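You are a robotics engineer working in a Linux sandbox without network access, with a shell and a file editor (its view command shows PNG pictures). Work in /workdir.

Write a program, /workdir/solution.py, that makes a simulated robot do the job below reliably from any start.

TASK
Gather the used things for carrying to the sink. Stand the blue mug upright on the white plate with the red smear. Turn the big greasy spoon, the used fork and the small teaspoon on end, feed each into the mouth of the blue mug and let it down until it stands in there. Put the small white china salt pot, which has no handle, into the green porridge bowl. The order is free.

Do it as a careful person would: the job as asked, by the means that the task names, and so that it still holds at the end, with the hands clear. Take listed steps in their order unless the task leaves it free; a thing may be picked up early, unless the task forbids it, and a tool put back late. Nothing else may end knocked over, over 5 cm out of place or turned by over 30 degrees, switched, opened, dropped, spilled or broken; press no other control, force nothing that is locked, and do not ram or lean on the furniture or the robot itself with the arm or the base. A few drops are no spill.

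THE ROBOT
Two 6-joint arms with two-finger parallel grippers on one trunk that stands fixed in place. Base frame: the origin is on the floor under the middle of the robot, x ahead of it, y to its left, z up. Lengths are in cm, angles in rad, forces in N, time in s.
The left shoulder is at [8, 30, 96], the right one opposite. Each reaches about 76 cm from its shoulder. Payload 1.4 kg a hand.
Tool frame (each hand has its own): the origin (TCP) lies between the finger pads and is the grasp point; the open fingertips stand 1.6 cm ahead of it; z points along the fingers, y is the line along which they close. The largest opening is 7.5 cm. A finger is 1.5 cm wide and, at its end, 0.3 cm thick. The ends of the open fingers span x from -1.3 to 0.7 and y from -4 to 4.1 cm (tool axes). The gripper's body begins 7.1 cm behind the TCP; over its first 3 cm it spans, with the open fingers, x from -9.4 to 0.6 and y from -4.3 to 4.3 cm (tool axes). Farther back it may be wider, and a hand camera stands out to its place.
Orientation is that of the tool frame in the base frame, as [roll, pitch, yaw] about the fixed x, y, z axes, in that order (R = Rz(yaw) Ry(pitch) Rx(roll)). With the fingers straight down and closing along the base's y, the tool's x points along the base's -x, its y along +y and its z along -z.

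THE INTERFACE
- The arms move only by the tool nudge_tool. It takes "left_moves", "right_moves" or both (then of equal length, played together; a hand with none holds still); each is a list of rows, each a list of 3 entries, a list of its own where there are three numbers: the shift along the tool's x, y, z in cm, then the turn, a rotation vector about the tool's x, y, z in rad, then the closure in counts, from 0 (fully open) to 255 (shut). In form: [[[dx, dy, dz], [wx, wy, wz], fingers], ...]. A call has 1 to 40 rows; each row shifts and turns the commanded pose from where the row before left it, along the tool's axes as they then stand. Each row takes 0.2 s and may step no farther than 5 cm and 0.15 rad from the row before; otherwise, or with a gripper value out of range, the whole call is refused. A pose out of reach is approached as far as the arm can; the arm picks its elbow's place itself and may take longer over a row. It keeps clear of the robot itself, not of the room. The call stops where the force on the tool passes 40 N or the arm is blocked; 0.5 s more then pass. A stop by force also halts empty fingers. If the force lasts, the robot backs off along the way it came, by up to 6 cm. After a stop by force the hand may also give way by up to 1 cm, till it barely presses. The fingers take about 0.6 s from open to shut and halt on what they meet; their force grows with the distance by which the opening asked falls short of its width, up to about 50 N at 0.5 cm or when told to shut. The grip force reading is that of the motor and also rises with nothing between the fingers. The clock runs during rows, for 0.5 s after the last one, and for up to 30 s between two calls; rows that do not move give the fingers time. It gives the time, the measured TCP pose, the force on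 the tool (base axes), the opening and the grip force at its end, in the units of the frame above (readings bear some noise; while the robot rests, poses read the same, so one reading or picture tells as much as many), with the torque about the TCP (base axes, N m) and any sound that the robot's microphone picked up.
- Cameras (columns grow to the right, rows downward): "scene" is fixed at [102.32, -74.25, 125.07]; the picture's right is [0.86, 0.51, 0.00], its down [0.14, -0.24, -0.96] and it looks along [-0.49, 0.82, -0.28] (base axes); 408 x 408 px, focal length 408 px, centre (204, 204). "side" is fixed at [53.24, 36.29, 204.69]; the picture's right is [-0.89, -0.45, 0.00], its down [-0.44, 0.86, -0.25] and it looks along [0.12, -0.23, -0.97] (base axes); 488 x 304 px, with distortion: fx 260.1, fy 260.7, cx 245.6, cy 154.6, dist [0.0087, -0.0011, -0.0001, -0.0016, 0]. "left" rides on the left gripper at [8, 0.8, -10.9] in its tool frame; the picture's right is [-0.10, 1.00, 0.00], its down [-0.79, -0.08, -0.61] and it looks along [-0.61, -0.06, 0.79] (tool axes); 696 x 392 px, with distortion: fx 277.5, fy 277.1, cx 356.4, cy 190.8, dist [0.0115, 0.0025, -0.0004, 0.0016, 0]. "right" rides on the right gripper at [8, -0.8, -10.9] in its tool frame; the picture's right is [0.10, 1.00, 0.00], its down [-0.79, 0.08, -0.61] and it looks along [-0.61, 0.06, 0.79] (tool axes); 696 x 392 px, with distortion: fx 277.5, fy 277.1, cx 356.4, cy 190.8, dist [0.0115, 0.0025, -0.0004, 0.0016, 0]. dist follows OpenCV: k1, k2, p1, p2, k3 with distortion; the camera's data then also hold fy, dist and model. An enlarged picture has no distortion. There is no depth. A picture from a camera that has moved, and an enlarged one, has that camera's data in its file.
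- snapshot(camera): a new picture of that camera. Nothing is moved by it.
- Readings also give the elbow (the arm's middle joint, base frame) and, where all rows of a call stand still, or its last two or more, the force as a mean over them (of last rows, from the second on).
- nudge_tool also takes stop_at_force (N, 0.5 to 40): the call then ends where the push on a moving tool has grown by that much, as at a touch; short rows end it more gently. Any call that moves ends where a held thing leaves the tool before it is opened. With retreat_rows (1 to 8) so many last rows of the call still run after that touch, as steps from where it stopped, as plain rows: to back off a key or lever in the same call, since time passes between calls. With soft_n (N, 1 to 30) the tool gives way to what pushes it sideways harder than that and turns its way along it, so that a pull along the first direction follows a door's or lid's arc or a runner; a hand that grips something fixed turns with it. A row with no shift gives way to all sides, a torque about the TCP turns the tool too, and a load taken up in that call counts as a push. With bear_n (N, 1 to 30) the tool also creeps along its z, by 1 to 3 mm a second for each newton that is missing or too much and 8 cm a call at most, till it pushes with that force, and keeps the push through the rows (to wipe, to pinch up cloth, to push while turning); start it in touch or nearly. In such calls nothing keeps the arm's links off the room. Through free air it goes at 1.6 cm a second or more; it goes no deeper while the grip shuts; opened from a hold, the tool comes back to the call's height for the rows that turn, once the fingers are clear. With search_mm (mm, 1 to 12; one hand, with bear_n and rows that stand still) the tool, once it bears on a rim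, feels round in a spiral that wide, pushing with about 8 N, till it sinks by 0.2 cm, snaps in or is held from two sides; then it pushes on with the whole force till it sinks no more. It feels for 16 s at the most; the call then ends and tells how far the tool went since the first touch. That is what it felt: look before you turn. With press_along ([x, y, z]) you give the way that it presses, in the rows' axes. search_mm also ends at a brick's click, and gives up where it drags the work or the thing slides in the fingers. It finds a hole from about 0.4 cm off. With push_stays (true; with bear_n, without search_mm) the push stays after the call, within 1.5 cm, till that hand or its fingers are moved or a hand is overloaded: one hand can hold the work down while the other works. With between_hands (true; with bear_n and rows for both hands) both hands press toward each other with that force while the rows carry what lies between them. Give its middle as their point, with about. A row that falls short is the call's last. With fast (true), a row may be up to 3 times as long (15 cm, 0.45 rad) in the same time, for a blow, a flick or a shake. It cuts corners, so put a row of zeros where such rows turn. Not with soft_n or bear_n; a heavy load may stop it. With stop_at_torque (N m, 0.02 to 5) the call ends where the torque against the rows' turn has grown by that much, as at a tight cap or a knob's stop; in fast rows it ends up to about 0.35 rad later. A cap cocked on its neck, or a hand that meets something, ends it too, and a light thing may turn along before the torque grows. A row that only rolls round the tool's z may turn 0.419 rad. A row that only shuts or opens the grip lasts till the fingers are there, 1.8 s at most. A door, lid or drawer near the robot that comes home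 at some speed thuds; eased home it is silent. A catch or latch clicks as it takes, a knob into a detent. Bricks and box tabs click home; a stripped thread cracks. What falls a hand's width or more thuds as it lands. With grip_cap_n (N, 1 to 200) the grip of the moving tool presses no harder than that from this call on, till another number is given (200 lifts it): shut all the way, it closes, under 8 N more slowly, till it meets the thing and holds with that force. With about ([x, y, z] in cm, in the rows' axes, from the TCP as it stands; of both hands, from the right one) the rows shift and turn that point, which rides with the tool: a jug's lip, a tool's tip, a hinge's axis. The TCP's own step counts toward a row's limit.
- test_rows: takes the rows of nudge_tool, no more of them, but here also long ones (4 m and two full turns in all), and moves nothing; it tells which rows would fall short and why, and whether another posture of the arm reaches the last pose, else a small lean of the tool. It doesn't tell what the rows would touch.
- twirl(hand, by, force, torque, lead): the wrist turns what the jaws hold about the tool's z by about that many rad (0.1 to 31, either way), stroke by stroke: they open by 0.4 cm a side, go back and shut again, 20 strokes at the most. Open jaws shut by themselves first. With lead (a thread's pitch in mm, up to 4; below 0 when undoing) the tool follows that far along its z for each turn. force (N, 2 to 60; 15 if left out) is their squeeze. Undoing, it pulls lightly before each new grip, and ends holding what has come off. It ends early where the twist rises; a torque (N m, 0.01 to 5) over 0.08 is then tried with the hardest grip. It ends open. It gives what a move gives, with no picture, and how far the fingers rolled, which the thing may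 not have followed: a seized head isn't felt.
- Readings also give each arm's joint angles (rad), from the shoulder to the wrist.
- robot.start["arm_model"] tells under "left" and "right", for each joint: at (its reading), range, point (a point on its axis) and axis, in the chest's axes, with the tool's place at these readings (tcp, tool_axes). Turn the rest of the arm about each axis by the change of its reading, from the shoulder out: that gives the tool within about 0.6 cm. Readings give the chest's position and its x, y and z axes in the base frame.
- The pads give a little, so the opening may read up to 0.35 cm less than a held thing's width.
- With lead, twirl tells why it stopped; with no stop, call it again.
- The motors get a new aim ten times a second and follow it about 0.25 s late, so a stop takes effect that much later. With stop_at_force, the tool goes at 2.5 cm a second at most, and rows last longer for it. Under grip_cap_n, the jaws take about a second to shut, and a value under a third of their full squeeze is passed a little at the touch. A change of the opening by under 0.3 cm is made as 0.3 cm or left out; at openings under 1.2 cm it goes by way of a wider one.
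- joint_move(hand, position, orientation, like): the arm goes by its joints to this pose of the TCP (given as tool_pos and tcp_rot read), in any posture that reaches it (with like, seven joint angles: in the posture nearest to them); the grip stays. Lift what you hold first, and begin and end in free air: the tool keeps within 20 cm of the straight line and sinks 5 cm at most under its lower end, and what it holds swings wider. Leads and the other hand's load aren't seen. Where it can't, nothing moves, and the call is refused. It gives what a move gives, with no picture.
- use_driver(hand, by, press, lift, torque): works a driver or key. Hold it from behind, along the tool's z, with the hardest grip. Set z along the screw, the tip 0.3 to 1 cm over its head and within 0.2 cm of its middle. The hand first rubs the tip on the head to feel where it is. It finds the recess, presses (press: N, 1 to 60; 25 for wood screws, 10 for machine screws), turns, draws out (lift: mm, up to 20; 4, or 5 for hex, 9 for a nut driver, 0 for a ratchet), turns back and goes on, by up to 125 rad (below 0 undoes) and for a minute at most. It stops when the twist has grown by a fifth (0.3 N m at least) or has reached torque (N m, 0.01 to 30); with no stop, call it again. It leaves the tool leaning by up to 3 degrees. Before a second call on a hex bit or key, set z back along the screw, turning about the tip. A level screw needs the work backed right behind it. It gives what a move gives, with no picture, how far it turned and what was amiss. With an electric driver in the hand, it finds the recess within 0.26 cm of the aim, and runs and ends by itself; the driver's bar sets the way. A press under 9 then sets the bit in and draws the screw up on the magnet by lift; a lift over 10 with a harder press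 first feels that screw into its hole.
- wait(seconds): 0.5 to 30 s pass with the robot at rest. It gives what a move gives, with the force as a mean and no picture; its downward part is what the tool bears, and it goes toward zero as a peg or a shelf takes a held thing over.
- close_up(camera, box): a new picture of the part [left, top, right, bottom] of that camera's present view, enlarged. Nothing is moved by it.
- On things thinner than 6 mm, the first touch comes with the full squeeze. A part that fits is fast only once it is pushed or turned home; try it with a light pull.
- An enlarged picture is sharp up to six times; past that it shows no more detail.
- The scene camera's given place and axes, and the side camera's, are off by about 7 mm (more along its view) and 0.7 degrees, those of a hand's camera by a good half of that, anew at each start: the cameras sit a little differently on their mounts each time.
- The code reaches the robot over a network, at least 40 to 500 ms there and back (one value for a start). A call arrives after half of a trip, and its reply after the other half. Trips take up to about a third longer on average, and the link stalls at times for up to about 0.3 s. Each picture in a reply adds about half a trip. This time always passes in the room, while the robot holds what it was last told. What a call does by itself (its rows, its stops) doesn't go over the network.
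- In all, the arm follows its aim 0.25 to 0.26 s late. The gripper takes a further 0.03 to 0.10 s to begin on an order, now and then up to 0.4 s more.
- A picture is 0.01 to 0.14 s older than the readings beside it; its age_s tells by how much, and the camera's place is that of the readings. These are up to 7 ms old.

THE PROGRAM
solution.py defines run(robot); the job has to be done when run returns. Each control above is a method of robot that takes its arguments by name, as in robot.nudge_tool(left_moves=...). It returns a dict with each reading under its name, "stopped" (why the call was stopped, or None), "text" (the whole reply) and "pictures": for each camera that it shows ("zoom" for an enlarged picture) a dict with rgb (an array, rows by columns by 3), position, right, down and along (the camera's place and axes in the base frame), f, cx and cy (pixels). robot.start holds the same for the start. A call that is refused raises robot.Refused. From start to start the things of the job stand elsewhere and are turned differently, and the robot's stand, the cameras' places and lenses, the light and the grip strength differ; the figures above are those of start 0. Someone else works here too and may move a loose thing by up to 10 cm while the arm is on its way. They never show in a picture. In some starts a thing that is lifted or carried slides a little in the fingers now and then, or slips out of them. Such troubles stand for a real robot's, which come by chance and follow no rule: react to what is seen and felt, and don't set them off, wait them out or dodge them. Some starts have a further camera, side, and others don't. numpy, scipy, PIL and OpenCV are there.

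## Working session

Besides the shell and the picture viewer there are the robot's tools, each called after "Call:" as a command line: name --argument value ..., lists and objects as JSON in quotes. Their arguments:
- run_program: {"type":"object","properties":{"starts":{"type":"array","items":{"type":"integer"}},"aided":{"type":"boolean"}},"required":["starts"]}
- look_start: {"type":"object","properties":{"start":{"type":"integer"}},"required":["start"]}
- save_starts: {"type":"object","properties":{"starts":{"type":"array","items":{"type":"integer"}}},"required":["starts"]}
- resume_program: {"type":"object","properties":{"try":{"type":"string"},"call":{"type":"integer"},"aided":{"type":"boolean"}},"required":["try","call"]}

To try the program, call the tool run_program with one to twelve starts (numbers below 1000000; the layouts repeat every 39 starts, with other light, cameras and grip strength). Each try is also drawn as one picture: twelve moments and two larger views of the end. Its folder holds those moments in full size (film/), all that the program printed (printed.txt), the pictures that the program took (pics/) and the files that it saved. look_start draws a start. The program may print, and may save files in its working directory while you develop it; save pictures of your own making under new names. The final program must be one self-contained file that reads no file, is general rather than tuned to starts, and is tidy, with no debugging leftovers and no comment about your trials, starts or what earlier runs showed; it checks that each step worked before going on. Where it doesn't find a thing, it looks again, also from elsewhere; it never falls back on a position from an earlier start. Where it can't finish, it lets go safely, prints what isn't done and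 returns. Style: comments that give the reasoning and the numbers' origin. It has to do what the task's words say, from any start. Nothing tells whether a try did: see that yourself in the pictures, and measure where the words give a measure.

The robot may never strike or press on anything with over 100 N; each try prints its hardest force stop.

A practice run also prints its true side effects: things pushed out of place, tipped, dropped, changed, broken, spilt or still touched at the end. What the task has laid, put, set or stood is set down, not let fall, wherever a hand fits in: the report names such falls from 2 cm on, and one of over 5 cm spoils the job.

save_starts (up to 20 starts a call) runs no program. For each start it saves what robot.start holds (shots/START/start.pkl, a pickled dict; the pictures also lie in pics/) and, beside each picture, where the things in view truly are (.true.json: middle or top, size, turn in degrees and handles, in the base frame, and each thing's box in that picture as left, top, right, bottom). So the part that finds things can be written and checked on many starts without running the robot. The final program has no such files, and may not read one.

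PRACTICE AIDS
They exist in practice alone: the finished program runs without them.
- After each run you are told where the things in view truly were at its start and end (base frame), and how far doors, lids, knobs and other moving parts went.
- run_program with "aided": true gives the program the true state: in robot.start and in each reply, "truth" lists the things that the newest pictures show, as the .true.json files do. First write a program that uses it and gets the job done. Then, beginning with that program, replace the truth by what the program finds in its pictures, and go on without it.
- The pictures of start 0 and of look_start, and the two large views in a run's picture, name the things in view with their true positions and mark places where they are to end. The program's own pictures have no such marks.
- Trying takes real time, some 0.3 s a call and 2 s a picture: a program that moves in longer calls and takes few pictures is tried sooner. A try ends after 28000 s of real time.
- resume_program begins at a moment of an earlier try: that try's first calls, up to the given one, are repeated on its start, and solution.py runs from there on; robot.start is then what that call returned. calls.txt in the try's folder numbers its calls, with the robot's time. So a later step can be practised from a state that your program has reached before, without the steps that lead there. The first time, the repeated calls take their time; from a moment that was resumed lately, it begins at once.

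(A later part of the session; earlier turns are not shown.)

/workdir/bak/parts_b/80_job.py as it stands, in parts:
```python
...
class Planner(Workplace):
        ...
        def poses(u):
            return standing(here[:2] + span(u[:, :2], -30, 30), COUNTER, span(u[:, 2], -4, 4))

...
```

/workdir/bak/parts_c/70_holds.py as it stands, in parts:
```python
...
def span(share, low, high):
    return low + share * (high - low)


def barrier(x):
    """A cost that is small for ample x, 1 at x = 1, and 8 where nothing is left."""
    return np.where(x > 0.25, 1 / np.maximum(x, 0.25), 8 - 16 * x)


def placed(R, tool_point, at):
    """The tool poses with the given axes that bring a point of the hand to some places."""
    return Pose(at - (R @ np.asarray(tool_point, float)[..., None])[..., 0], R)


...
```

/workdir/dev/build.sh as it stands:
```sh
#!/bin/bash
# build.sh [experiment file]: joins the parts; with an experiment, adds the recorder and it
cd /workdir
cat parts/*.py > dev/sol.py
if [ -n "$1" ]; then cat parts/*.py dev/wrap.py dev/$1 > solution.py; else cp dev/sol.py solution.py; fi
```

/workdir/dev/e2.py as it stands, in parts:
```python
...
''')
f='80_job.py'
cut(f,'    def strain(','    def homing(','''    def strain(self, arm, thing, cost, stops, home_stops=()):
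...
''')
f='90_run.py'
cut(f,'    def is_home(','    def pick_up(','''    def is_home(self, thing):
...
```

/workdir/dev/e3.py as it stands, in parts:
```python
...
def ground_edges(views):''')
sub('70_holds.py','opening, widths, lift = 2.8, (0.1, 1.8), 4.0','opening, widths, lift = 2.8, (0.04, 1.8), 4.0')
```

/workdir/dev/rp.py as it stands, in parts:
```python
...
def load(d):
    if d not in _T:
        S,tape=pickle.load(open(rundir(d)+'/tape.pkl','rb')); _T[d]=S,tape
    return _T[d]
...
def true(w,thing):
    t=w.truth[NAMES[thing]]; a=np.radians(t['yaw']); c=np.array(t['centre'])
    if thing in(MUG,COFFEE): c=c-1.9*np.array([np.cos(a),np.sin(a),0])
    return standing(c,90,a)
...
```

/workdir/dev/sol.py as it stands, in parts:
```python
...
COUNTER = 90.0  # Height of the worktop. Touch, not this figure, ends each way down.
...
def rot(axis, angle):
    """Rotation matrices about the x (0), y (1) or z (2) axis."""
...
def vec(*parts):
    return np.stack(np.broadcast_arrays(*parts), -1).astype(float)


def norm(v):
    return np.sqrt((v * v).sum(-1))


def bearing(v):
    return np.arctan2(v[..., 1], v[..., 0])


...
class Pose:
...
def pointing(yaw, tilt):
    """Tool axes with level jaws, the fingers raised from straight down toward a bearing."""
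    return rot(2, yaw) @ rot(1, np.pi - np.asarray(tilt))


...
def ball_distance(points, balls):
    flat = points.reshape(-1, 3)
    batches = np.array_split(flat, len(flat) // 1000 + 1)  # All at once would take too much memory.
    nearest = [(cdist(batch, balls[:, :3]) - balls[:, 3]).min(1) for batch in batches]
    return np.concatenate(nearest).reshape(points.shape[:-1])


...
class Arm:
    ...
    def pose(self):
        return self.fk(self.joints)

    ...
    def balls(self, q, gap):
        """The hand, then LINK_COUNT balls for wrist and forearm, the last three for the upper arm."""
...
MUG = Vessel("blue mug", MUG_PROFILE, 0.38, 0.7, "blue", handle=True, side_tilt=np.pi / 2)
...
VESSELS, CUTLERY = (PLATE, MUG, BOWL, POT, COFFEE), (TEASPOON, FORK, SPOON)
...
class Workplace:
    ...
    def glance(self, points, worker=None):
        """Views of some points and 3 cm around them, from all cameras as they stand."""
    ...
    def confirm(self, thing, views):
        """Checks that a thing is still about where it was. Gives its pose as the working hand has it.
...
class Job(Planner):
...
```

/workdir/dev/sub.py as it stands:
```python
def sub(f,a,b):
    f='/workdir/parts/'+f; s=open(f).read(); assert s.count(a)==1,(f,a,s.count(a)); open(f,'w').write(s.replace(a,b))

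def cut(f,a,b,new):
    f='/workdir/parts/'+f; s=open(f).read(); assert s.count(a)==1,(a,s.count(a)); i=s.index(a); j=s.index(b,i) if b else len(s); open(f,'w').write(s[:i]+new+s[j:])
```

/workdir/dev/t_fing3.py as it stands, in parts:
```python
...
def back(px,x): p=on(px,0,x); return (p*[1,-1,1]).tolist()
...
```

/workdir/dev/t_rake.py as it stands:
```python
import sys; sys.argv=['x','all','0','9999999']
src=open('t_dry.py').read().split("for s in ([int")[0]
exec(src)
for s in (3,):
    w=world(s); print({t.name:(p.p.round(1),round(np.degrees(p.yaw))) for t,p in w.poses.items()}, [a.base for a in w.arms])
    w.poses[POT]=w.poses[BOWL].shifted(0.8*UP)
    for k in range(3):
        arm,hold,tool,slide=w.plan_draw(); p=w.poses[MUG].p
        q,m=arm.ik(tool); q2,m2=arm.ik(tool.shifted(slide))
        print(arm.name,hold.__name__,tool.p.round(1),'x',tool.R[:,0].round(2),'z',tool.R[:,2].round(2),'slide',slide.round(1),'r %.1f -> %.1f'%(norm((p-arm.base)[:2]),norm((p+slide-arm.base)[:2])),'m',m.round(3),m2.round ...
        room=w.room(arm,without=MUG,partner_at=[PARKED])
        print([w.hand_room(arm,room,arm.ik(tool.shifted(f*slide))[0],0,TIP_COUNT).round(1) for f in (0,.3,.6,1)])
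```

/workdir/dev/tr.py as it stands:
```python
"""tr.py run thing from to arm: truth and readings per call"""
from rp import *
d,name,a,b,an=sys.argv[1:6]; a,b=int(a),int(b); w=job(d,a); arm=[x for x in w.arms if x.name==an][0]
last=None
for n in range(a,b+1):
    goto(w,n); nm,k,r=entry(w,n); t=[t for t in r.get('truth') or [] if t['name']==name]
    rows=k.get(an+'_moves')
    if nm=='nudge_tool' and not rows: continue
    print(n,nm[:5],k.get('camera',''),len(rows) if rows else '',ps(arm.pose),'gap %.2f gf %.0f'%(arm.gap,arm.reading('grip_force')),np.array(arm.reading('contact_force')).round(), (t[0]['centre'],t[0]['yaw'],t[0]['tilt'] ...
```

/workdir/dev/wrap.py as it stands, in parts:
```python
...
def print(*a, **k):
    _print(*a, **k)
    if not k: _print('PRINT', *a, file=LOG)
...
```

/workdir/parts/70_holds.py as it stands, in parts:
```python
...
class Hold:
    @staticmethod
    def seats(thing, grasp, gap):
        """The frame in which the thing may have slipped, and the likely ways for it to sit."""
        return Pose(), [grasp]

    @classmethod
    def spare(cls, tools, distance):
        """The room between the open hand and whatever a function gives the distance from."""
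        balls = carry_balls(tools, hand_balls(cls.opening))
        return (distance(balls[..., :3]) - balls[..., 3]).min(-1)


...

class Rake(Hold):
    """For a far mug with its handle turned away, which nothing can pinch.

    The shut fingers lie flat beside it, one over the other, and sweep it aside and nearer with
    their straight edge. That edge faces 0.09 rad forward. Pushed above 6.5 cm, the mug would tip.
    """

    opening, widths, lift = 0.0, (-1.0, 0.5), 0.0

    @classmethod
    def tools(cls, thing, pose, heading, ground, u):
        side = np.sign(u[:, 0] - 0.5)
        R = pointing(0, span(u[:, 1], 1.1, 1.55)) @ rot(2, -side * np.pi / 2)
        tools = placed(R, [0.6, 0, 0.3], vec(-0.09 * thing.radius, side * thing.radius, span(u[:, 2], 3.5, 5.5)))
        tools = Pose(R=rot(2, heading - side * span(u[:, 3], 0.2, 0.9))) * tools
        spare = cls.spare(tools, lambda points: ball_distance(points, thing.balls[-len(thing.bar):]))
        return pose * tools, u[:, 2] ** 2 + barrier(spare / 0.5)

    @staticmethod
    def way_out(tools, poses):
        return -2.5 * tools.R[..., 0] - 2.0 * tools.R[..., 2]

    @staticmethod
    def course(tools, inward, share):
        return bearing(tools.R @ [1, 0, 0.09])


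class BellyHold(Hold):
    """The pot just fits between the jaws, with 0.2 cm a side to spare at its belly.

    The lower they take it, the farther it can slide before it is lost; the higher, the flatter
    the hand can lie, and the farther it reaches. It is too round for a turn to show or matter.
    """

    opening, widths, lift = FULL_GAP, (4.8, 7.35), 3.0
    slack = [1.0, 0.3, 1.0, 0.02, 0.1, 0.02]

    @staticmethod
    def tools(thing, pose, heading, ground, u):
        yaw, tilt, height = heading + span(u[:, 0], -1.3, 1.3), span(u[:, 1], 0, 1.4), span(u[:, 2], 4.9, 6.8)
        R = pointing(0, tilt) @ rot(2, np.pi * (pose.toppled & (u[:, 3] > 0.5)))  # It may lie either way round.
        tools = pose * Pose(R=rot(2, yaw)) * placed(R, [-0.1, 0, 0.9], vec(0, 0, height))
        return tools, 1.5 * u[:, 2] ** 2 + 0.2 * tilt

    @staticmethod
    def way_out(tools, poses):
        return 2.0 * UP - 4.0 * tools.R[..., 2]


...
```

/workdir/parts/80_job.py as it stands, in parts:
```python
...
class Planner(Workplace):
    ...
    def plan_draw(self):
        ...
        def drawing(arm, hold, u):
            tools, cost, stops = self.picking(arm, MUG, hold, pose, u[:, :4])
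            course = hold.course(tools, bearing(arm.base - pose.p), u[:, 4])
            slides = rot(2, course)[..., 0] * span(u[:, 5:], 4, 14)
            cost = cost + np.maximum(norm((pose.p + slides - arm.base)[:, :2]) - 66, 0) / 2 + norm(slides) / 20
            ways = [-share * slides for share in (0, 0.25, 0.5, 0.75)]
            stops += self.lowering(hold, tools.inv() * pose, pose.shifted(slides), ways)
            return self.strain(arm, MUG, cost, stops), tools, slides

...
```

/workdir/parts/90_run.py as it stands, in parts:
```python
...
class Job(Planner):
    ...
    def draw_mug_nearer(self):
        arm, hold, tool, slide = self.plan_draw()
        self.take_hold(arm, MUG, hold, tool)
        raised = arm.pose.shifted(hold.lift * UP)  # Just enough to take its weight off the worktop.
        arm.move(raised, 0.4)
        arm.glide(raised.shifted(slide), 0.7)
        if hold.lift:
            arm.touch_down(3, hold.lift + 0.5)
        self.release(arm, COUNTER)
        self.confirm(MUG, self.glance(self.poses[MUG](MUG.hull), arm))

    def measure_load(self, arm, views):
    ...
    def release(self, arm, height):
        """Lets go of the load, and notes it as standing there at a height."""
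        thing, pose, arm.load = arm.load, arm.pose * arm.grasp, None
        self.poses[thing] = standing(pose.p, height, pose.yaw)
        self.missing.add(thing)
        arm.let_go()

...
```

View /workdir/shots/3/pics/000_scene.png

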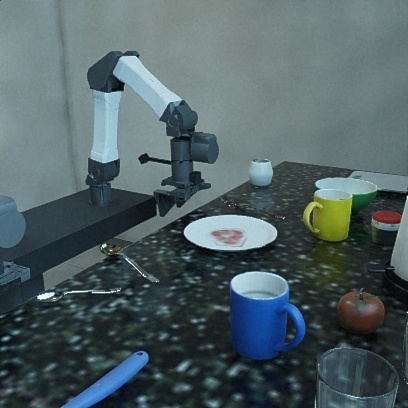

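```bash
cd /workdir/dev; python3 - <<'E'
from sub import *
cut('70_holds.py','class Rake(Hold):','class BellyHold(Hold):','''class Rake(Hold):
    """For a far mug with its handle turned away, which nothing can pinch.

    The shut fingers lie flat beside it, one over the other, and push it aside with their straight
    edge while they draw back. It rolls along them, which brings it about 2 cm nearer and its
    handle 45 degrees round. Pushed above 6.5 cm, it would tip.
    """

    opening, widths, lift = 0.0, (-1.0, 0.5), 0.0

    @classmethod
    def tools(cls, thing, pose, heading, ground, u):
        side = np.sign(u[:, 0] - 0.5)
        R = pointing(0, span(u[:, 1], 1.1, 1.55)) @ rot(2, -side * np.pi / 2)
        tools = placed(R, [0.8, 0, -1.6], vec(-0.35, side * thing.radius, span(u[:, 2], 3.5, 5.5)))
        tools = Pose(R=rot(2, heading - side * span(u[:, 3], 0, 0.4))) * tools
        spare = cls.spare(tools, lambda points: ball_distance(points, thing.balls[-len(thing.bar):]))
        return pose * tools, 3 + u[:, 2] ** 2 + barrier(spare / 0.5)

    @staticmethod
    def way_out(tools, poses):
        return -2.0 * tools.R[..., 0] - 2.0 * tools.R[..., 2]

    @staticmethod
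    def slides(tools, inward, u):
        return tools.R @ [7.0, 0, -4.5] * [1, 1, 0]


''')
cut('70_holds.py','''    @staticmethod
    def course(tools, inward, share):
        """The bearing''','class Rake','''    @staticmethod
    def slides(tools, inward, u):
        """The level moves of the hand that draw the mug."""
        return rot(2, inward + span(u[:, 0], -1.2, 1.2))[..., 0] * span(u[:, 1:], 4, 14)


''')
cut('80_job.py','            course = hold.course','            cost = cost + np.maximum(norm((pose.p + slides','''            slides = hold.slides(tools, bearing(arm.base - pose.p), u[:, 4:])
''')
E
./build.sh; OMP_NUM_THREADS=1 python3 t_rake.py; python3 - <<'E'
import json
for t in json.load(open('/workdir/shots/3/pics/000_scene.true.json')):
    print(t if isinstance(t,str) else (t['name'],t.get('centre'),t.get('size'),t.get('yaw')))
E
ls ../runs/017_start42/; ./lg 017_start42 1 60 'settle\|touch_down\|presence'; grep CHECKP ../runs/017_start42/log.txt
```

```text
{'plate': (array([57., 15., 90.]), -90), 'blue mug': (array([ 78.1, -16.8,  90. ]), -17), 'green bowl': (array([73.1, 45.5, 90. ]), 76), 'salt pot': (array([45.2, 56.4, 90. ]), 28), 'yellow mug': (array([75. , 28.1, 90. ]), -120), 'teaspoon': (array([ 46.6, -19.6,  90. ]), -129), 'fork': (array([52.8, 34.7, 90. ]), 170), 'big spoon': (array([46., -6., 90.]), 162)} [array([ 6.02, 29.99, 95.99]), array([  6.02, -30.01,  95.99])]
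right Rake [ 78.4 -12.   93.9] x [ 0.18 -0.98 -0.  ] z [ 0.95  0.17 -0.26] slide [-3.  -7.7  0. ] r 73.3 -> 69.3 m 0.065 0.333 [ 0.34  1.25  0.73 -0.15  1.72 -1.53]
[np.float64(1.3), np.float64(1.3), np.float64(1.1), np.float64(1.1)]
right Rake [ 78.4 -12.   93.9] x [ 0.18 -0.98 -0.  ] z [ 0.95  0.17 -0.26] slide [-3.  -7.7  0. ] r 73.3 -> 69.3 m 0.065 0.333 [ 0.34  1.25  0.73 -0.15  1.72 -1.53]
[np.float64(1.3), np.float64(1.3), np.float64(1.1), np.float64(1.1)]
right Rake [ 78.4 -12.   93.9] x [ 0.18 -0.98 -0.  ] z [ 0.95  0.17 -0.26] slide [-3.  -7.7  0. ] r 73.3 -> 69.3 m 0.066 0.334 [ 0.34  1.25  0.73 -0.15  1.72 -1.53]
[np.float64(1.3), np.float64(1.3), np.float64(1.1), np.float64(1.1)]
time_s
things
calls.txt
ck_100.pkl
ck_136.pkl
ck_152.pkl
ck_36.pkl
ck_71.pkl
film
film.png
log.txt
pics
printed.txt
solution.py
tape.pkl
/workdir/runs/017_start42
DROP ('side',)
0-36 survey() {plate:[56.73 15.00 90.00 y0 t0.0] blue mug:[77.82 -16.62 90.00 y-12 t0.0] green bowl:[73.05 45.43 90.00 y0 t0.0] salt pot:[45.08 56.27 90.00 y0 t0.0] yellow mug:[74.54 27.78 90.00 y-120
36-36 plan_grasp(salt pot) -> (left [45.16 55.42 96.25 y-85 t114.8]) 
 36-49 take_hold(left salt pot BellyHold [45.16 55.42 96.25 y-85 t114.8]) 
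 54-54 measure_load grasp p[ 5.43 -0.1 3.48] r[ 92. -85. -58.] gap 6.23
 54-54 plan_homing(left) 1.48 [72.93 45.58 91.11 y-82 t6.2] [72.84 45.70 100.11 y-82 t6.2]) 
 60-60 measure_load grasp p[ 5.41 -0.05 3.46] r[ 97. -90. -54.] gap 6.19
 60-60 plan_homing(left) 1.76 [71.93 45.42 91.33 y-77 t10.6] [71.69 45.28 100.33 y-77 t10.6]) 
 62-66 lower(left [71.93 45.42 91.33 y-77 t10.6] 2.00 1.50) gap 6.19
BROUGHT salt pot True t 170.4 TRUE [72.8, 45.5, 94.5] y-50.0 t0
71-71 plan_grasp(blue mug) 
 71-71 plan_draw() -> (right FlankHold [75.61 -17.03 96.54 y-169 t110.7] [-7.29 0.46 0. ]) 
 71 take_hold(right blue mug FlankHold [75.61 -17.03 96.54 y-169 t110.7]) SETBACK the blue mug is not between the jaws
71 draw_mug_nearer() SETBACK the blue mug is not between the jaws
PRINT Setback: the blue mug is not between the jaws.
 97-98 withdraw(left) 
 98-100 withdraw(right) 
95-100 recover() 
 100-100 withdraw(left) 
 100-100 withdraw(right) 
100-111 seek(blue mug) 
111-111 plan_grasp(blue mug) 
CHECKPOINT 36 salt pot
CHECKPOINT 71 blue mug
CHECKPOINT 100 blue mug
CHECKPOINT 136 blue mug
CHECKPOINT 152 blue mug
CHECKPOINT 152 blue mug
CHECKPOINT 152 blue mug
CHECKPOINT 152 blue mug
CHECKPOINT 152 blue mug
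CHECKPOINT 152 blue mug
```

```bash
cd /workdir/dev; python3 - <<'E'
import json
for t in json.load(open('/workdir/shots/3/pics/000_scene.true.json'))['things']:
    print((t['name'],t.get('centre'),t.get('size'),t.get('yaw')))
E
cat > exp9.py <<'E'
RESUME='/workdir/runs/017_start42/ck_71.pkl'
def _b(self, thing, misses, f=Job.bring):
    if thing in CUTLERY: raise RuntimeError('enough')
    f(self, thing, misses)
Job.bring = _b
E
./build.sh exp9.py
```

```text
('used mug', [79.9, -17.4, 94.7], [11.6, 7.8, 9.5], -17.0)
('used side plate', [57.0, 15.0, 91.0], [20.0, 19.7, 2.0], -90.0)
('greasy spoon', [46.0, -6.0, 90.9], [18.9, 3.9, 1.8], 162.0)
('mug dirty', None, [5.1, 5.1], -17.0)
('teaspoon', [46.6, -19.6, 90.7], [14.0, 2.9, 1.4], -129.0)
('used fork', [52.8, 34.7, 91.1], [19.5, 2.5, 2.2], 170.0)
('china salt pot', [45.2, 56.4, 93.7], [7.2, 7.0, 7.4], 28.0)
('porridge bowl', [73.1, 45.5, 93.4], [15.0, 14.8, 6.8], 76.0)
('top drawer', [62.5, -26.6, 77.4], None, None)
('dish brush', [67.2, -40.0, 92.0], [25.0, 5.0, 3.9], -86.0)
('second drawer', [62.4, -26.6, 60.9], None, None)
('right crockery cupboard door', [42.7, 21.5, 49.0], None, None)
('mug of coffee', [74.0, 26.5, 94.7], [11.6, 7.8, 9.5], -120.0)
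```

Call:
resume_program --try "017_start42" --call 71 --aided true

```text
start 42: the program ran to its end; ended at 321 s after 70 calls; force stops 0; side effects: none; picture: runs/020_start42/film.png
truly, at the start (base frame, cm): used mug middle [79.9, -17.4, 94.7], turned -17.0 degrees; used side plate middle [57.0, 15.0, 91.0], turned -90.0 degrees; greasy spoon middle [46.0, -6.0, 90.9], turned 162.0 degrees; mug dirty top [78.2, -16.9, 90.7], turned -17.0 degrees; teaspoon middle [46.6, -19.6, 90.7], turned -129.0 degrees; used fork middle [52.8, 34.7, 91.1], turned 170.0 degrees; china salt pot middle [45.2, 56.4, 93.7], turned 28.0 degrees; porridge bowl middle [73.1, 45.5, 93.4], turned 76.0 degrees; top drawer middle [62.5, -26.6, 77.4], slid to 0.0 (shut 0.0, open 42.0); dish brush middle [67.2, -40.0, 92.0], turned -86.0 degrees; second drawer middle [62.4, -26.6, 60.9], slid to 0.0 (shut 0.0, open 42.0); right crockery cupboard door middle [42.7, 21.5, 49.0], turned to 0.0 degrees (shut 0.0, open 90.0); mug of coffee middle [74.0, 26.5, 94.7], turned -120.0 degrees
truly, at the end (base frame, cm): used mug middle [78.8, -26.0, 94.7], turned 60.0 degrees; used side plate middle [57.0, 15.0, 91.0], turned -90.0 degrees; greasy spoon middle [46.0, -6.0, 90.9], turned 162.0 degrees; mug dirty top [77.9, -27.6, 90.7], turned 60.0 degrees; teaspoon middle [46.6, -19.6, 90.7], turned -129.0 degrees; used fork middle [52.8, 34.7, 91.1], turned 170.0 degrees; china salt pot middle [72.8, 45.5, 94.5], turned -50.0 degrees; porridge bowl middle [73.1, 45.5, 93.4], turned 76.0 degrees
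truly, parts that move: top drawer slides from 0 (shut) to 420 (open) mm: 0 at the start, 0 to 0 on the way, 0 at the end; second drawer slides from 0 (shut) to 420 (open) mm: 0 at the start, 0 to 0 on the way, 0 at the end; right crockery cupboard door turns from 0 (shut) to 90 (open) degrees: 0 at the start, 0 to 0 on the way, 0 at the end; kitchen scale tare button slides from 0 (shut) to 2 (open) mm: -0 at the start, -0 to -0 on the way, -0 at the end; dial turns from 0 (shut) to 355 (open) degrees: 0 at the start, 0 to 0 on the way, 0 at the end; blender speed dial turns from 0 (shut) to 120 (open) degrees: 0 at the start, 0 to 0 on the way, 0 at the end; kettle lid turns from 0 (shut) to 82 (open) degrees: -0 at the start, -0 to -0 on the way, -0 at the end; kettle switch turns from 0 (shut) to 14 (open) degrees: 0 at the start, 0 to 0 on the way, 0 at the end
Setback: no hand gets at the blue mug.
Setback: no hand gets at the blue mug.
Setback: no hand gets at the blue mug.
Setback: no hand gets at the blue mug.
Setback: no hand gets at the blue mug.
Setback: no hand gets at the blue mug.
Setback: no hand gets at the blue mug.
```

```bash
cd /workdir/dev; ./lg 020_start42 1 45; python3 tr.py 020_start42 'used mug' 71 125 right | cut -c1-200
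```

```text
71-71 plan_grasp(blue mug) 
 71-71 plan_draw() -> (right Rake [78.12 -11.80 93.71 y-79 t106.3] [-2.96 -7.67 0. ]) 
 presence blue mug [77.74 -16.96 90.22 y-12 t0.0] 0.46 sc:0.36 le:0.56 ri:0.49 ERR [-0.3 0. 0.2] y-17.0 t0
 78-78 settle off [0.07 0.25 0.13] 0.9
 presence blue mug [77.76 -16.91 90.18 y-16 t0.0] 0.38 sc:0.37 le:0.37 ri:0.41 ERR [-0.3 -0. 0.2] y-17.0 t0
 81-84 settle off [-0.01 0.02 -0.14] 0.2
 85-89 settle off [ 0.02 0.02 -0.2 ] 0.6
 90-94 settle off [ 0.11 -0.08 0.13] 0.4
 71-95 take_hold(right blue mug Rake [78.12 -11.80 93.71 y-79 t106.3]) 
 96-96 settle off [ 0. -0. -0.01] 0.0
 presence blue mug [77.64 -22.69 90.10 y-15 t0.0] 0.27 sc:0.05 le:0.32 ri:0.41 ERR [-0.9 -1.7 0.1] y22.0 t0
71-102 draw_mug_nearer() 
BROUGHT blue mug False t 218.2 TRUE [80.4, -21.5, 94.7] y22.0 t0
102-102 plan_grasp(blue mug) 
 102-102 plan_draw() -> (right Rake [79.10 -18.08 94.23 y-93 t100.8] [-4.78 -6.76 0. ]) 
 presence blue mug [78.27 -21.83 90.21 y13 t0.0] 0.4 sc:0.31 le:0.00 ri:0.49 ERR [-0.3 0.1 0.2] y22.0 t0
 109-112 settle off [ 0. 0.01 -0.27] 0.2
 presence blue mug [78.38 -22.40 90.29 y25 t0.0] 0.37 sc:0.39 le:0.33 ri:0.37 ERR [-0.3 -0.1 0.3] y22.0 t0
 115-120 settle off [ 0.11 -0.11 -0.12] 0.2
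 121-125 settle off [ 0.06 0.16 -0.05] 0.3
 126-128 settle off [ 0.02 0.01 -0.05] 2.8
 102-129 take_hold(right blue mug Rake [79.10 -18.08 94.23 y-93 t100.8]) 
 130-130 settle off [0. 0. 0.] 0.0
 presence blue mug [76.79 -27.68 90.04 y23 t0.0] 0.28 sc:0.10 le:0.30 ri:0.41 ERR [-0.3 -0.9 0.1] y60.0 t0
102-136 draw_mug_nearer() 
BROUGHT blue mug False t 268.9 TRUE [78.8, -26.0, 94.7] y60.0 t0
136-136 plan_grasp(blue mug) 
 136 plan_draw() SETBACK no hand gets at the blue mug
136 draw_mug_nearer() SETBACK no hand gets at the blue mug
PRINT Setback: no hand gets at the blue mug.
 136-137 withdraw(left) 
 137-139 withdraw(right) 
136-139 recover() 
139-139 plan_grasp(blue mug) 
 139 plan_draw() SETBACK no hand gets at the blue mug
139 draw_mug_nearer() SETBACK no hand gets at the blue mug
PRINT Setback: no hand gets at the blue mug.
 139-139 withdraw(left) 
 139-139 withdraw(right) 
71 close left  [39.12 14.95 113.93 y-49 t114.0] gap 7.49 gf 0 [-1. -2.  1.] ([78.8, -26.0, 94.7], 60.0, 0) 
72 nudge  2 [39.07 15.01 113.90 y-48 t114.0] gap 0.00 gf 44 [-1. -3. -1.] ([79.9, -17.4, 94.7], -17.0, 0) 
74 nudge  17 [75.24 -10.52 104.56 y-80 t98.6] gap 0.00 gf 45 [-8. -3.  0.] ([79.9, -17.4, 94.7], -17.0, 0) 
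75 close scene  [75.24 -10.52 104.56 y-80 t98.6] gap 0.00 gf 45 [-8. -3.  0.] ([79.9, -17.4, 94.7], -17.0, 0) 
76 close left  [75.24 -10.52 104.56 y-80 t98.6] gap 0.00 gf 45 [-8. -3.  0.] ([79.9, -17.4, 94.7], -17.0, 0) 
77 snaps right  [75.24 -10.52 104.56 y-80 t98.6] gap 0.00 gf 45 [-8. -3.  0.] ([79.9, -17.4, 94.7], -17.0, 0) 
78 nudge  6 [75.94 -9.94 94.40 y-79 t105.4] gap 0.00 gf 44 [-6. -2.  2.] ([79.9, -17.4, 94.7], -17.0, 0) 
79 close scene  [75.94 -9.94 94.40 y-79 t105.4] gap 0.00 gf 44 [-6. -2.  2.] ([79.9, -17.4, 94.7], -17.0, 0) 
80 close left  [75.94 -9.94 94.40 y-79 t105.4] gap 0.00 gf 44 [-6. -2.  2.] ([79.9, -17.4, 94.7], -17.0, 0) 
81 snaps right  [75.94 -9.94 94.40 y-79 t105.4] gap 0.00 gf 44 [-6. -2.  2.] ([79.9, -17.4, 94.7], -17.0, 0) 
82 nudge  2 [75.86 -10.36 93.73 y-79 t106.7] gap 0.00 gf 44 [12.  5. -1.] ([79.9, -17.4, 94.7], -17.0, 0) 
83 nudge  2 [75.72 -10.45 93.32 y-79 t107.4] gap 0.00 gf 45 [ 8.  2. -2.] ([79.9, -17.4, 94.7], -17.0, 0) 
84 nudge  3 [75.80 -10.46 94.32 y-79 t106.5] gap 0.00 gf 45 [-6. -2. -1.] ([79.9, -17.4, 94.7], -17.0, 0) 
85 nudge  3 [77.15 -11.52 96.30 y-80 t104.1] gap 0.00 gf 44 [-8. -2.  1.] ([79.9, -17.4, 94.7], -17.0, 0) 
86 nudge  6 [77.21 -11.49 93.67 y-79 t107.2] gap 0.00 gf 45 [-10.  -3.   2.] ([79.9, -17.4, 94.7], -17.0, 0) 
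87 nudge  2 [77.17 -11.55 93.60 y-80 t106.4] gap 0.00 gf 45 [ 7.  2. -0.] ([79.9, -17.4, 94.7], -17.0, 0) 
88 nudge  2 [77.15 -11.48 93.70 y-80 t106.6] gap 0.00 gf 44 [ 1.  0. -1.] ([79.9, -17.4, 94.7], -17.0, 0) 
89 nudge  2 [77.19 -11.42 93.92 y-80 t106.9] gap 0.00 gf 44 [-4. -1. -2.] ([79.9, -17.4, 94.7], -17.0, 0) 
90 nudge  3 [78.22 -11.90 95.62 y-80 t104.5] gap 0.00 gf 44 [-2. -1.  1.] ([79.9, -17.4, 94.7], -17.0, 0) 
91 nudge  3 [77.98 -12.16 93.43 y-79 t106.9] gap 0.00 gf 45 [0. 0. 2.] ([79.9, -17.4, 94.7], -17.0, 0) 
92 nudge  2 [77.95 -12.16 93.52 y-79 t106.7] gap 0.00 gf 44 [ 4.  2. -1.] ([79.9, -17.4, 94.7], -17.0, 0) 
93 nudge  2 [78.14 -12.15 94.13 y-79 t106.1] gap 0.00 gf 44 [-1. -1.  1.] ([79.9, -17.4, 94.7], -17.0, 0) 
94 nudge  2 [78.18 -12.17 94.03 y-80 t106.0] gap 0.00 gf 44 [-4. -0.  1.] ([79.9, -17.4, 94.7], -17.0, 0) 
95 nudge  2 [78.18 -12.17 94.03 y-80 t106.0] gap 0.00 gf 44 [-3. -1.  2.] ([79.9, -17.4, 94.7], -17.0, 0) 
96 nudge  2 [78.18 -12.17 94.02 y-80 t106.0] gap 0.00 gf 44 [-3. -1.  2.] ([79.9, -17.4, 94.7], -17.0, 0) 
97 nudge  15 [75.07 -18.90 92.49 y-78 t107.4] gap 0.00 gf 44 [ 5.  3. -1.] ([80.4, -21.5, 94.7], 22.0, 0) 
98 nudge  2 [75.07 -18.91 92.49 y-78 t107.4] gap 0.00 gf 45 [ 5.  2. -2.] ([80.4, -21.5, 94.7], 22.0, 0) 
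99 nudge  6 [73.00 -18.40 93.34 y-80 t107.4] gap 0.00 gf 45 [ 6.  1. -1.] ([80.4, -21.5, 94.7], 22.0, 0) 
100 close scene  [73.00 -18.40 93.34 y-80 t107.4] gap 0.00 gf 45 [ 6.  1. -1.] ([80.4, -21.5, 94.7], 22.0, 0) 
101 close left  [73.00 -18.40 93.34 y-80 t107.4] gap 0.00 gf 45 [ 6.  1. -1.] ([80.4, -21.5, 94.7], 22.0, 0) 
102 snaps right  [73.00 -18.40 93.34 y-80 t107.4] gap 0.00 gf 45 [ 6.  1. -1.] ([80.4, -21.5, 94.7], 22.0, 0) 
103 nudge  2 [72.98 -18.38 93.37 y-80 t107.3] gap 0.00 gf 45 [ 6.  0. -1.] ([80.4, -21.5, 94.7], 22.0, 0) 
105 nudge  8 [76.37 -16.42 106.86 y-93 t91.1] gap 0.00 gf 44 [-7. -3. -0.] ([80.4, -21.5, 94.7], 22.0, 0) 
106 close scene  [76.37 -16.42 106.86 y-93 t91.1] gap 0.00 gf 44 [-7. -3. -0.] ([80.4, -21.5, 94.7], 22.0, 0) 
107 close left  [76.37 -16.42 106.86 y-93 t91.1] gap 0.00 gf 44 [-7. -3. -0.] ([80.4, -21.5, 94.7], 22.0, 0) 
108 snaps right  [76.37 -16.42 106.86 y-93 t91.1] gap 0.00 gf 44 [-7. -3. -0.] ([80.4, -21.5, 94.7], 22.0, 0) 
109 nudge  7 [77.31 -15.43 94.73 y-93 t100.9] gap 0.00 gf 45 [-14.  -4.   2.] ([80.4, -21.5, 94.7], 22.0, 0) 
110 nudge  2 [77.21 -15.97 93.88 y-93 t101.5] gap 0.00 gf 45 [ 9.  4. -1.] ([80.4, -21.5, 94.7], 22.0, 0) 
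111 nudge  2 [77.19 -16.00 93.88 y-93 t101.3] gap 0.00 gf 44 [ 8.  3. -2.] ([80.4, -21.5, 94.7], 22.0, 0) 
112 nudge  2 [77.25 -15.97 94.34 y-93 t101.0] gap 0.00 gf 44 [ 1.  1. -3.] ([80.4, -21.5, 94.7], 22.0, 0) 
113 close scene  [77.25 -15.97 94.34 y-93 t101.0] gap 0.00 gf 44 [ 1.  1. -3.] ([80.4, -21.5, 94.7], 22.0, 0) 
114 close left  [77.25 -15.97 94.34 y-93 t101.0] gap 0.00 gf 44 [ 1.  1. -3.] ([80.4, -21.5, 94.7], 22.0, 0) 
115 snaps right  [77.25 -15.97 94.34 y-93 t101.0] gap 0.00 gf 44 [ 1.  1. -3.] ([80.4, -21.5, 94.7], 22.0, 0) 
116 nudge  2 [77.89 -15.72 97.22 y-93 t98.7] gap 0.00 gf 45 [-6. -3.  2.] ([80.4, -21.5, 94.7], 22.0, 0) 
117 nudge  6 [78.02 -15.75 94.37 y-93 t101.1] gap 0.00 gf 45 [-16.  -5.   1.] ([80.4, -21.5, 94.7], 22.0, 0) 
118 nudge  2 [77.88 -15.80 93.92 y-93 t101.9] gap 0.00 gf 44 [ 5.  2. -1.] ([80.4, -21.5, 94.7], 22.0, 0) 
119 nudge  2 [78.01 -15.76 94.54 y-93 t101.3] gap 0.00 gf 44 [-2. -1. -2.] ([80.4, -21.5, 94.7], 22.0, 0) 
120 nudge  2 [78.09 -15.80 94.78 y-93 t100.8] gap 0.00 gf 45 [ 4.  1. -1.] ([80.4, -21.5, 94.7], 22.0, 0) 
121 nudge  3 [78.94 -16.95 96.71 y-93 t99.0] gap 0.00 gf 44 [-10.  -3.   1.] ([80.4, -21.5, 94.7], 22.0, 0) 
122 nudge  6 [79.24 -16.99 94.30 y-93 t101.2] gap 0.00 gf 45 [-9. -3.  1.] ([80.4, -21.5, 94.7], 22.0, 0) 
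123 nudge  2 [79.03 -17.15 93.32 y-93 t101.9] gap 0.00 gf 45 [16.  7. -3.] ([80.4, -21.5, 94.7], 22.0, 0) 
124 nudge  3 [79.11 -16.88 94.28 y-93 t101.3] gap 0.00 gf 44 [-10.  -2.  -1.] ([80.4, -21.5, 94.7], 22.0, 0) 
125 nudge  2 [79.16 -16.79 94.62 y-93 t100.9] gap 0.00 gf 44 [ 9.  2. -2.] ([80.4, -21.5, 94.7], 22.0, 0) 
```

```bash
cd /workdir/dev; python3 - <<'E'
from sub import *
cut('70_holds.py','class Rake(Hold):','    @staticmethod\n    def way_out(tools, poses):\n        return -2.0 * tools.R[..., 0]','''class Rake(Hold):
    """For a far mug with its handle turned away, which nothing can pinch.

    The shut fingers lie flat beside it, one over the other, and push it aside with their straight
    edge while they draw back. It rolls along them, which brings its handle 0.75 rad round.
    They push 5.3 cm up: the hand sags by 1.5 cm on the way, and from 6.5 cm on the mug would tip.
    """

    opening, widths, lift = 0.0, (-1.0, 0.5), 0.0

    @classmethod
    def tools(cls, thing, pose, heading, ground, u):
        side = np.sign(u[:, 0] - 0.5)
        R = pointing(0, span(u[:, 1], 1.1, 1.55)) @ rot(2, -side * np.pi / 2)
        tools = placed(R, [0.8, 0, -1.6], vec(-0.35, side * thing.radius, 5.3))
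        tools = Pose(R=rot(2, heading - side * span(u[:, 2], 0, 0.4))) * tools
        spare = cls.spare(tools, lambda points: ball_distance(points, thing.balls[-len(thing.bar):]))
        return pose * tools, 3 + 3 * np.cos(0.75 * side - heading) + barrier(spare / 0.5)

''')
sub('90_run.py','''        self.release(arm, COUNTER)
        self.confirm(MUG, self.glance(self.poses[MUG](MUG.hull), arm))
''','''        self.release(arm, COUNTER)
''')
E
./build.sh; sed -i 's/for k in range(3):/for k in range(2):/' t_rake.py; OMP_NUM_THREADS=1 python3 t_rake.py; ./build.sh exp9.py
```

```text
{'plate': (array([57., 15., 90.]), -90), 'blue mug': (array([ 78.1, -16.8,  90. ]), -17), 'green bowl': (array([73.1, 45.5, 90. ]), 76), 'salt pot': (array([45.2, 56.4, 90. ]), 28), 'yellow mug': (array([75. , 28.1, 90. ]), -120), 'teaspoon': (array([ 46.6, -19.6,  90. ]), -129), 'fork': (array([52.8, 34.7, 90. ]), 170), 'big spoon': (array([46., -6., 90.]), 162)} [array([ 6.02, 29.99, 95.99]), array([  6.02, -30.01,  95.99])]
right Rake [ 80.1 -21.2  94.8] x [-0.18  0.98 -0.  ] z [ 0.93  0.17 -0.32] slide [-5.4  6.1  0. ] r 73.3 -> 69.4 m 0.025 0.291 [0.03 1.27 0.6  0.04 1.43 1.52]
[np.float64(2.6), np.float64(1.4), np.float64(0.9), np.float64(1.1)]
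right Rake [ 80.1 -21.2  94.8] x [-0.18  0.98 -0.  ] z [ 0.93  0.17 -0.33] slide [-5.4  6.1  0. ] r 73.3 -> 69.4 m 0.023 0.289 [0.03 1.27 0.59 0.05 1.43 1.52]
[np.float64(2.6), np.float64(1.4), np.float64(0.9), np.float64(1.1)]
```

Call:
resume_program --try "017_start42" --call 71 --aided true

```text
start 42: the program ran to its end; ended at 423 s after 115 calls; force stops 0; side effects: none; picture: runs/021_start42/film.png
truly, at the start (base frame, cm): used mug middle [79.9, -17.4, 94.7], turned -17.0 degrees; used side plate middle [57.0, 15.0, 91.0], turned -90.0 degrees; greasy spoon middle [46.0, -6.0, 90.9], turned 162.0 degrees; mug dirty top [78.2, -16.9, 90.7], turned -17.0 degrees; teaspoon middle [46.6, -19.6, 90.7], turned -129.0 degrees; used fork middle [52.8, 34.7, 91.1], turned 170.0 degrees; china salt pot middle [45.2, 56.4, 93.7], turned 28.0 degrees; porridge bowl middle [73.1, 45.5, 93.4], turned 76.0 degrees; top drawer middle [62.5, -26.6, 77.4], slid to 0.0 (shut 0.0, open 42.0); dish brush middle [67.2, -40.0, 92.0], turned -86.0 degrees; second drawer middle [62.4, -26.6, 60.9], slid to 0.0 (shut 0.0, open 42.0); right crockery cupboard door middle [42.7, 21.5, 49.0], turned to 0.0 degrees (shut 0.0, open 90.0); mug of coffee middle [74.0, 26.5, 94.7], turned -120.0 degrees
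truly, at the end (base frame, cm): used mug middle [58.9, 14.0, 95.4], turned -32.0 degrees; used side plate middle [57.0, 15.0, 91.0], turned -90.0 degrees; greasy spoon middle [46.0, -6.0, 90.9], turned 162.0 degrees; mug dirty top [57.4, 15.0, 91.3], turned -32.0 degrees; teaspoon middle [46.6, -19.6, 90.7], turned -129.0 degrees; used fork middle [52.8, 34.7, 91.1], turned 170.0 degrees; china salt pot middle [72.8, 45.5, 94.5], turned -50.0 degrees; porridge bowl middle [73.1, 45.5, 93.4], turned 76.0 degrees; mug of coffee middle [74.0, 26.5, 94.7], turned -120.0 degrees; dial middle [86.0, 31.0, 94.8], turned to 0.0 degrees (shut 0.0, open 355.0); kettle switch middle [88.3, 8.3, 93.8], turned to 0.0 degrees (shut 0.0, open 14.0); kitchen timer middle [86.0, 31.0, 91.7], turned -90.0 degrees; tomato middle [89.4, -5.2, 92.6]; kettle lid middle [98.1, 13.5, 111.5], turned to -0.0 degrees (shut 0.0, open 82.0)
truly, parts that move: top drawer slides from 0 (shut) to 420 (open) mm: 0 at the start, 0 to 0 on the way, 0 at the end; second drawer slides from 0 (shut) to 420 (open) mm: 0 at the start, 0 to 0 on the way, 0 at the end; right crockery cupboard door turns from 0 (shut) to 90 (open) degrees: 0 at the start, 0 to 0 on the way, 0 at the end; blender speed dial turns from 0 (shut) to 120 (open) degrees: 0 at the start, 0 to 0 on the way, 0 at the end; dial turns from 0 (shut) to 355 (open) degrees: 0 at the start, 0 to 0 on the way, 0 at the end; kitchen scale tare button slides from 0 (shut) to 2 (open) mm: -0 at the start, -0 to -0 on the way, -0 at the end; kettle lid turns from 0 (shut) to 82 (open) degrees: -0 at the start, -0 to -0 on the way, -0 at the end; spray bottle trigger turns from 0 (shut) to 20 (open) degrees: -0 at the start, -0 to -0 on the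 way, -0 at the end
CRASH
```

```bash
cd /workdir/dev; ./lg 021_start42 1 75 'settle'; python3 tr.py 021_start42 'used mug' 90 150 right | grep -v 'close\|snaps' | cut -c1-200
```

```text
71-71 plan_grasp(blue mug) 
 71-71 plan_draw() -> (right Rake [79.82 -21.01 94.78 y101 t109.0] [-5.47 6.1 0. ]) 
 presence blue mug [77.70 -16.61 90.33 y-12 t0.0] 0.42 sc:0.32 le:0.44 ri:0.50 ERR [-0.3 0.4 0.4] y-17.0 t0
 presence blue mug [77.72 -16.47 90.23 y-16 t0.0] 0.42 sc:0.28 le:0.42 ri:0.52 ERR [-0.4 0.4 0.2] y-17.0 t0
 71-87 take_hold(right blue mug Rake [79.82 -21.01 94.78 y101 t109.0]) 
71-91 draw_mug_nearer() 
BROUGHT blue mug False t 210.9 TRUE [77.7, -12.9, 94.7] y-51.0 t0
 91-92 withdraw(left) 
 92-94 withdraw(right) 
 presence blue mug [76.18 -11.37 90.00 y-48 t0.0] 0.6 ERR [-0.2 0.1 0. ] y-51.0 t0
91-105 seek(blue mug) 
105-105 plan_grasp(blue mug) 
 105-105 plan_draw() -> (right Rake [79.07 -15.25 95.08 y112 t98.0] [-6.74 4.85 0. ]) 
 presence blue mug [76.10 -11.15 90.01 y-48 t0.0] 0.44 sc:0.39 le:0.48 ri:0.42 ERR [-0.3 0.3 0. ] y-51.0 t0
 presence blue mug [76.16 -11.10 90.03 y-48 t0.0] 0.43 sc:0.32 le:0.47 ri:0.47 ERR [-0.3 0.4 0. ] y-51.0 t0
 105-125 take_hold(right blue mug Rake [79.07 -15.25 95.08 y112 t98.0]) 
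105-129 draw_mug_nearer() 
BROUGHT blue mug False t 307.5 TRUE [72.4, -8.8, 94.7] y-63.0 t0
 129-130 withdraw(left) 
 130-132 withdraw(right) 
 presence blue mug [71.18 -7.08 90.00 y-56 t0.0] 0.58 ERR [-0.3 0.1 0. ] y-63.0 t0
129-143 seek(blue mug) 
143-143 plan_grasp(blue mug) -> (right [69.79 -3.94 99.50 y-148 t110.1]) 
 presence blue mug [71.24 -7.21 89.93 y-56 t0.0] 0.42 sc:0.41 le:0.44 ERR [-0.2 0. -0.1] y-63.0 t0
 presence blue mug [71.11 -6.98 89.99 y-60 t0.0] 0.49 sc:0.37 le:0.40 ri:0.69 ERR [-0.4 0.2 0. ] y-63.0 t0
 143-159 take_hold(right blue mug RimHold [69.79 -3.94 99.50 y-148 t110.1]) 
 presence blue mug [71.78 -6.80 93.10 y-67 t3.2] 0.46 sc:0.35 le:0.52 ri:0.52 ERR [-0.6 -0.5 0.1] y-57.0 t4
 165-165 measure_load grasp p[ 9.01 -3.33 3.75] r[ 94. -80. -61.] gap 0.66
 165-165 plan_homing(right) 0.98 [56.52 14.78 90.76 y-41 t1.1] [56.35 14.61 95.06 y-41 t1.1]) 
 presence blue mug [56.37 14.92 95.39 y-40 t3.4] 0.51 sc:0.40 le:0.51 ri:0.59 ERR [-0.2 -0.7 -0.1] y-31.0 t2
 171-171 measure_load grasp p[ 8.73 -3.15 3.94] r[ 95. -81. -58.] gap 0.66
 presence plate [56.77 14.76 89.95 y0 t0.0] 0.59 sc:0.71 le:0.50 ri:0.00 ERR [-0.2 -0.2 -0.1] y-90.0 t0
 171-171 plan_homing(right) 1.17 [56.56 14.54 90.76 y-41 t1.1] [56.39 14.36 95.06 y-41 t1.1]) 
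 180-181 touch_down(3 2.00) at [54.01 16.85 100.16 y-118 t113.8] gap 0.66
 172-181 lower(right [56.56 14.54 90.76 y-41 t1.1] 2.00 1.50) gap 0.66
 presence blue mug [56.66 15.27 90.15 y-41 t0.0] 0.46 sc:0.40 le:0.51 ERR [-0.8 0. -0.5] y-32.0 t0
BROUGHT blue mug True t 422.5 TRUE [58.9, 14.0, 95.4] y-32.0 t0
Traceback (most recent call last):
 File "solution.py", line 2293, in run
 if RESUME: restore(robot, RESUME).work()
 ~~~~~~~~~~~~~~~~~~~~~~~~~~~^^
 File "solution.py", line 2165, in work
 misses = 0 if self.attempt(self.bring, thing, misses) else misses + 1
 ~~~~~~~~~~~~^^^^^^^^^^^^^^^^^^^^^^^^^^^
 File "solution.py", line 2143, in attempt
 step(*arguments)
 ~~~~^^^^^^^^^^^^
 File "solution.py", line 2302, in _b
90 nudge  2 [74.47 -15.59 93.44 y99 t110.5] gap 0.00 gf 45 [ 8. -1. -0.] ([77.7, -12.9, 94.7], -51.0, 0) 
91 nudge  6 [72.81 -16.86 94.21 y100 t110.3] gap 0.00 gf 44 [ 8.  1. -1.] ([77.7, -12.9, 94.7], -51.0, 0) 
93 nudge  9 [72.18 -16.79 104.55 y101 t101.4] gap 0.00 gf 45 [ 4.  1. -1.] ([77.7, -12.9, 94.7], -51.0, 0) 
94 nudge  21 [21.77 -40.61 111.49 y148 t140.8] gap 0.00 gf 44 [0. 0. 3.] ([77.7, -12.9, 94.7], -51.0, 0) 
101 nudge  18 [66.42 -18.22 110.37 y103 t120.5] gap 0.00 gf 44 [ 8. -2.  4.] ([77.7, -12.9, 94.7], -51.0, 0) 
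103 nudge  31 [60.08 -16.60 111.75 y-97 t128.6] gap 0.00 gf 45 [-3. -2. -2.] ([77.7, -12.9, 94.7], -51.0, 0) 
105 nudge  20 [22.20 -40.71 111.43 y148 t141.4] gap 0.00 gf 44 [1. 2. 2.] ([77.7, -12.9, 94.7], -51.0, 0) 
106 nudge  2 [22.18 -40.70 111.38 y148 t141.5] gap 0.00 gf 45 [ 1. -0.  2.] ([77.7, -12.9, 94.7], -51.0, 0) 
108 nudge  23 [77.04 -17.94 105.69 y112 t90.2] gap 0.00 gf 45 [-2.  0.  1.] ([77.7, -12.9, 94.7], -51.0, 0) 
112 nudge  6 [77.95 -17.78 95.20 y112 t97.9] gap 0.00 gf 44 [ 3. -0. -1.] ([77.7, -12.9, 94.7], -51.0, 0) 
116 nudge  2 [77.88 -17.51 95.03 y112 t98.3] gap 0.00 gf 44 [-5. -0. -0.] ([77.7, -12.9, 94.7], -51.0, 0) 
117 nudge  2 [78.07 -17.51 95.79 y112 t97.6] gap 0.00 gf 44 [-2. -0.  0.] ([77.7, -12.9, 94.7], -51.0, 0) 
118 nudge  2 [77.87 -17.51 94.94 y112 t98.3] gap 0.00 gf 45 [ 4. -0. -0.] ([77.7, -12.9, 94.7], -51.0, 0) 
119 nudge  2 [77.95 -17.52 95.14 y112 t98.5] gap 0.00 gf 44 [ 1.  0. -1.] ([77.7, -12.9, 94.7], -51.0, 0) 
120 nudge  3 [78.56 -15.96 96.02 y112 t97.1] gap 0.00 gf 45 [-9. -1.  0.] ([77.7, -12.9, 94.7], -51.0, 0) 
121 nudge  2 [78.52 -15.91 94.88 y112 t98.4] gap 0.00 gf 45 [-8. -1.  1.] ([77.7, -12.9, 94.7], -51.0, 0) 
122 nudge  2 [78.65 -15.99 95.14 y112 t98.1] gap 0.00 gf 44 [-18.  -2.   2.] ([77.7, -12.9, 94.7], -51.0, 0) 
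123 nudge  3 [79.03 -15.16 95.36 y112 t97.8] gap 0.00 gf 44 [-9. -0.  2.] ([77.7, -12.9, 94.7], -51.0, 0) 
124 nudge  2 [79.10 -14.88 95.17 y112 t97.9] gap 0.00 gf 44 [-4.  0.  1.] ([77.7, -12.9, 94.7], -51.0, 0) 
125 nudge  2 [79.10 -14.87 95.16 y112 t97.9] gap 0.00 gf 45 [-4. -1.  1.] ([77.7, -12.9, 94.7], -51.0, 0) 
126 nudge  2 [79.09 -14.87 95.15 y112 t97.9] gap 0.00 gf 45 [-3. -0.  1.] ([77.7, -12.9, 94.7], -51.0, 0) 
127 nudge  15 [72.79 -11.00 94.00 y110 t98.5] gap 0.00 gf 45 [ 8. -1. -1.] ([72.6, -8.8, 94.7], -61.0, 0) 
128 nudge  2 [72.79 -11.00 94.00 y110 t98.5] gap 0.00 gf 45 [ 7. -0. -3.] ([72.6, -8.8, 94.7], -61.0, 0) 
129 nudge  6 [71.44 -12.52 93.86 y111 t99.3] gap 0.00 gf 44 [ 6.  1. -1.] ([72.4, -8.8, 94.7], -63.0, 0) 
131 nudge  9 [70.51 -12.50 105.74 y112 t88.7] gap 0.00 gf 44 [ 5.  0. -1.] ([72.5, -8.8, 94.7], -63.0, 0) 
132 nudge  22 [21.66 -40.65 111.39 y147 t141.5] gap 0.00 gf 45 [ 0.  2. -1.] ([72.5, -8.8, 94.7], -63.0, 0) 
139 nudge  23 [67.74 -6.27 116.01 y-64 t101.3] gap 0.00 gf 44 [2. 1. 2.] ([72.5, -8.8, 94.7], -63.0, 0) 
141 nudge  12 [60.68 -9.80 109.91 y-71 t122.3] gap 0.00 gf 45 [1. 0. 2.] ([72.5, -8.8, 94.7], -63.0, 0) 
143 nudge  24 [21.71 -40.59 111.46 y147 t141.4] gap 0.00 gf 45 [1. 0. 1.] ([72.5, -8.8, 94.7], -63.0, 0) 
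144 nudge  2 [21.70 -40.58 111.44 y147 t141.4] gap 3.18 gf 0 [-0.  0.  3.] ([72.5, -8.8, 94.7], -63.0, 0) 
146 nudge  23 [69.24 -4.18 107.68 y-145 t106.5] gap 3.18 gf 0 [2. 0. 2.] ([72.5, -8.8, 94.7], -63.0, 0) 
149 nudge  3 [69.78 -3.84 103.47 y-147 t110.3] gap 3.18 gf 0 [-14.  -5.  -4.] ([72.5, -8.8, 94.7], -63.0, 0) 
```

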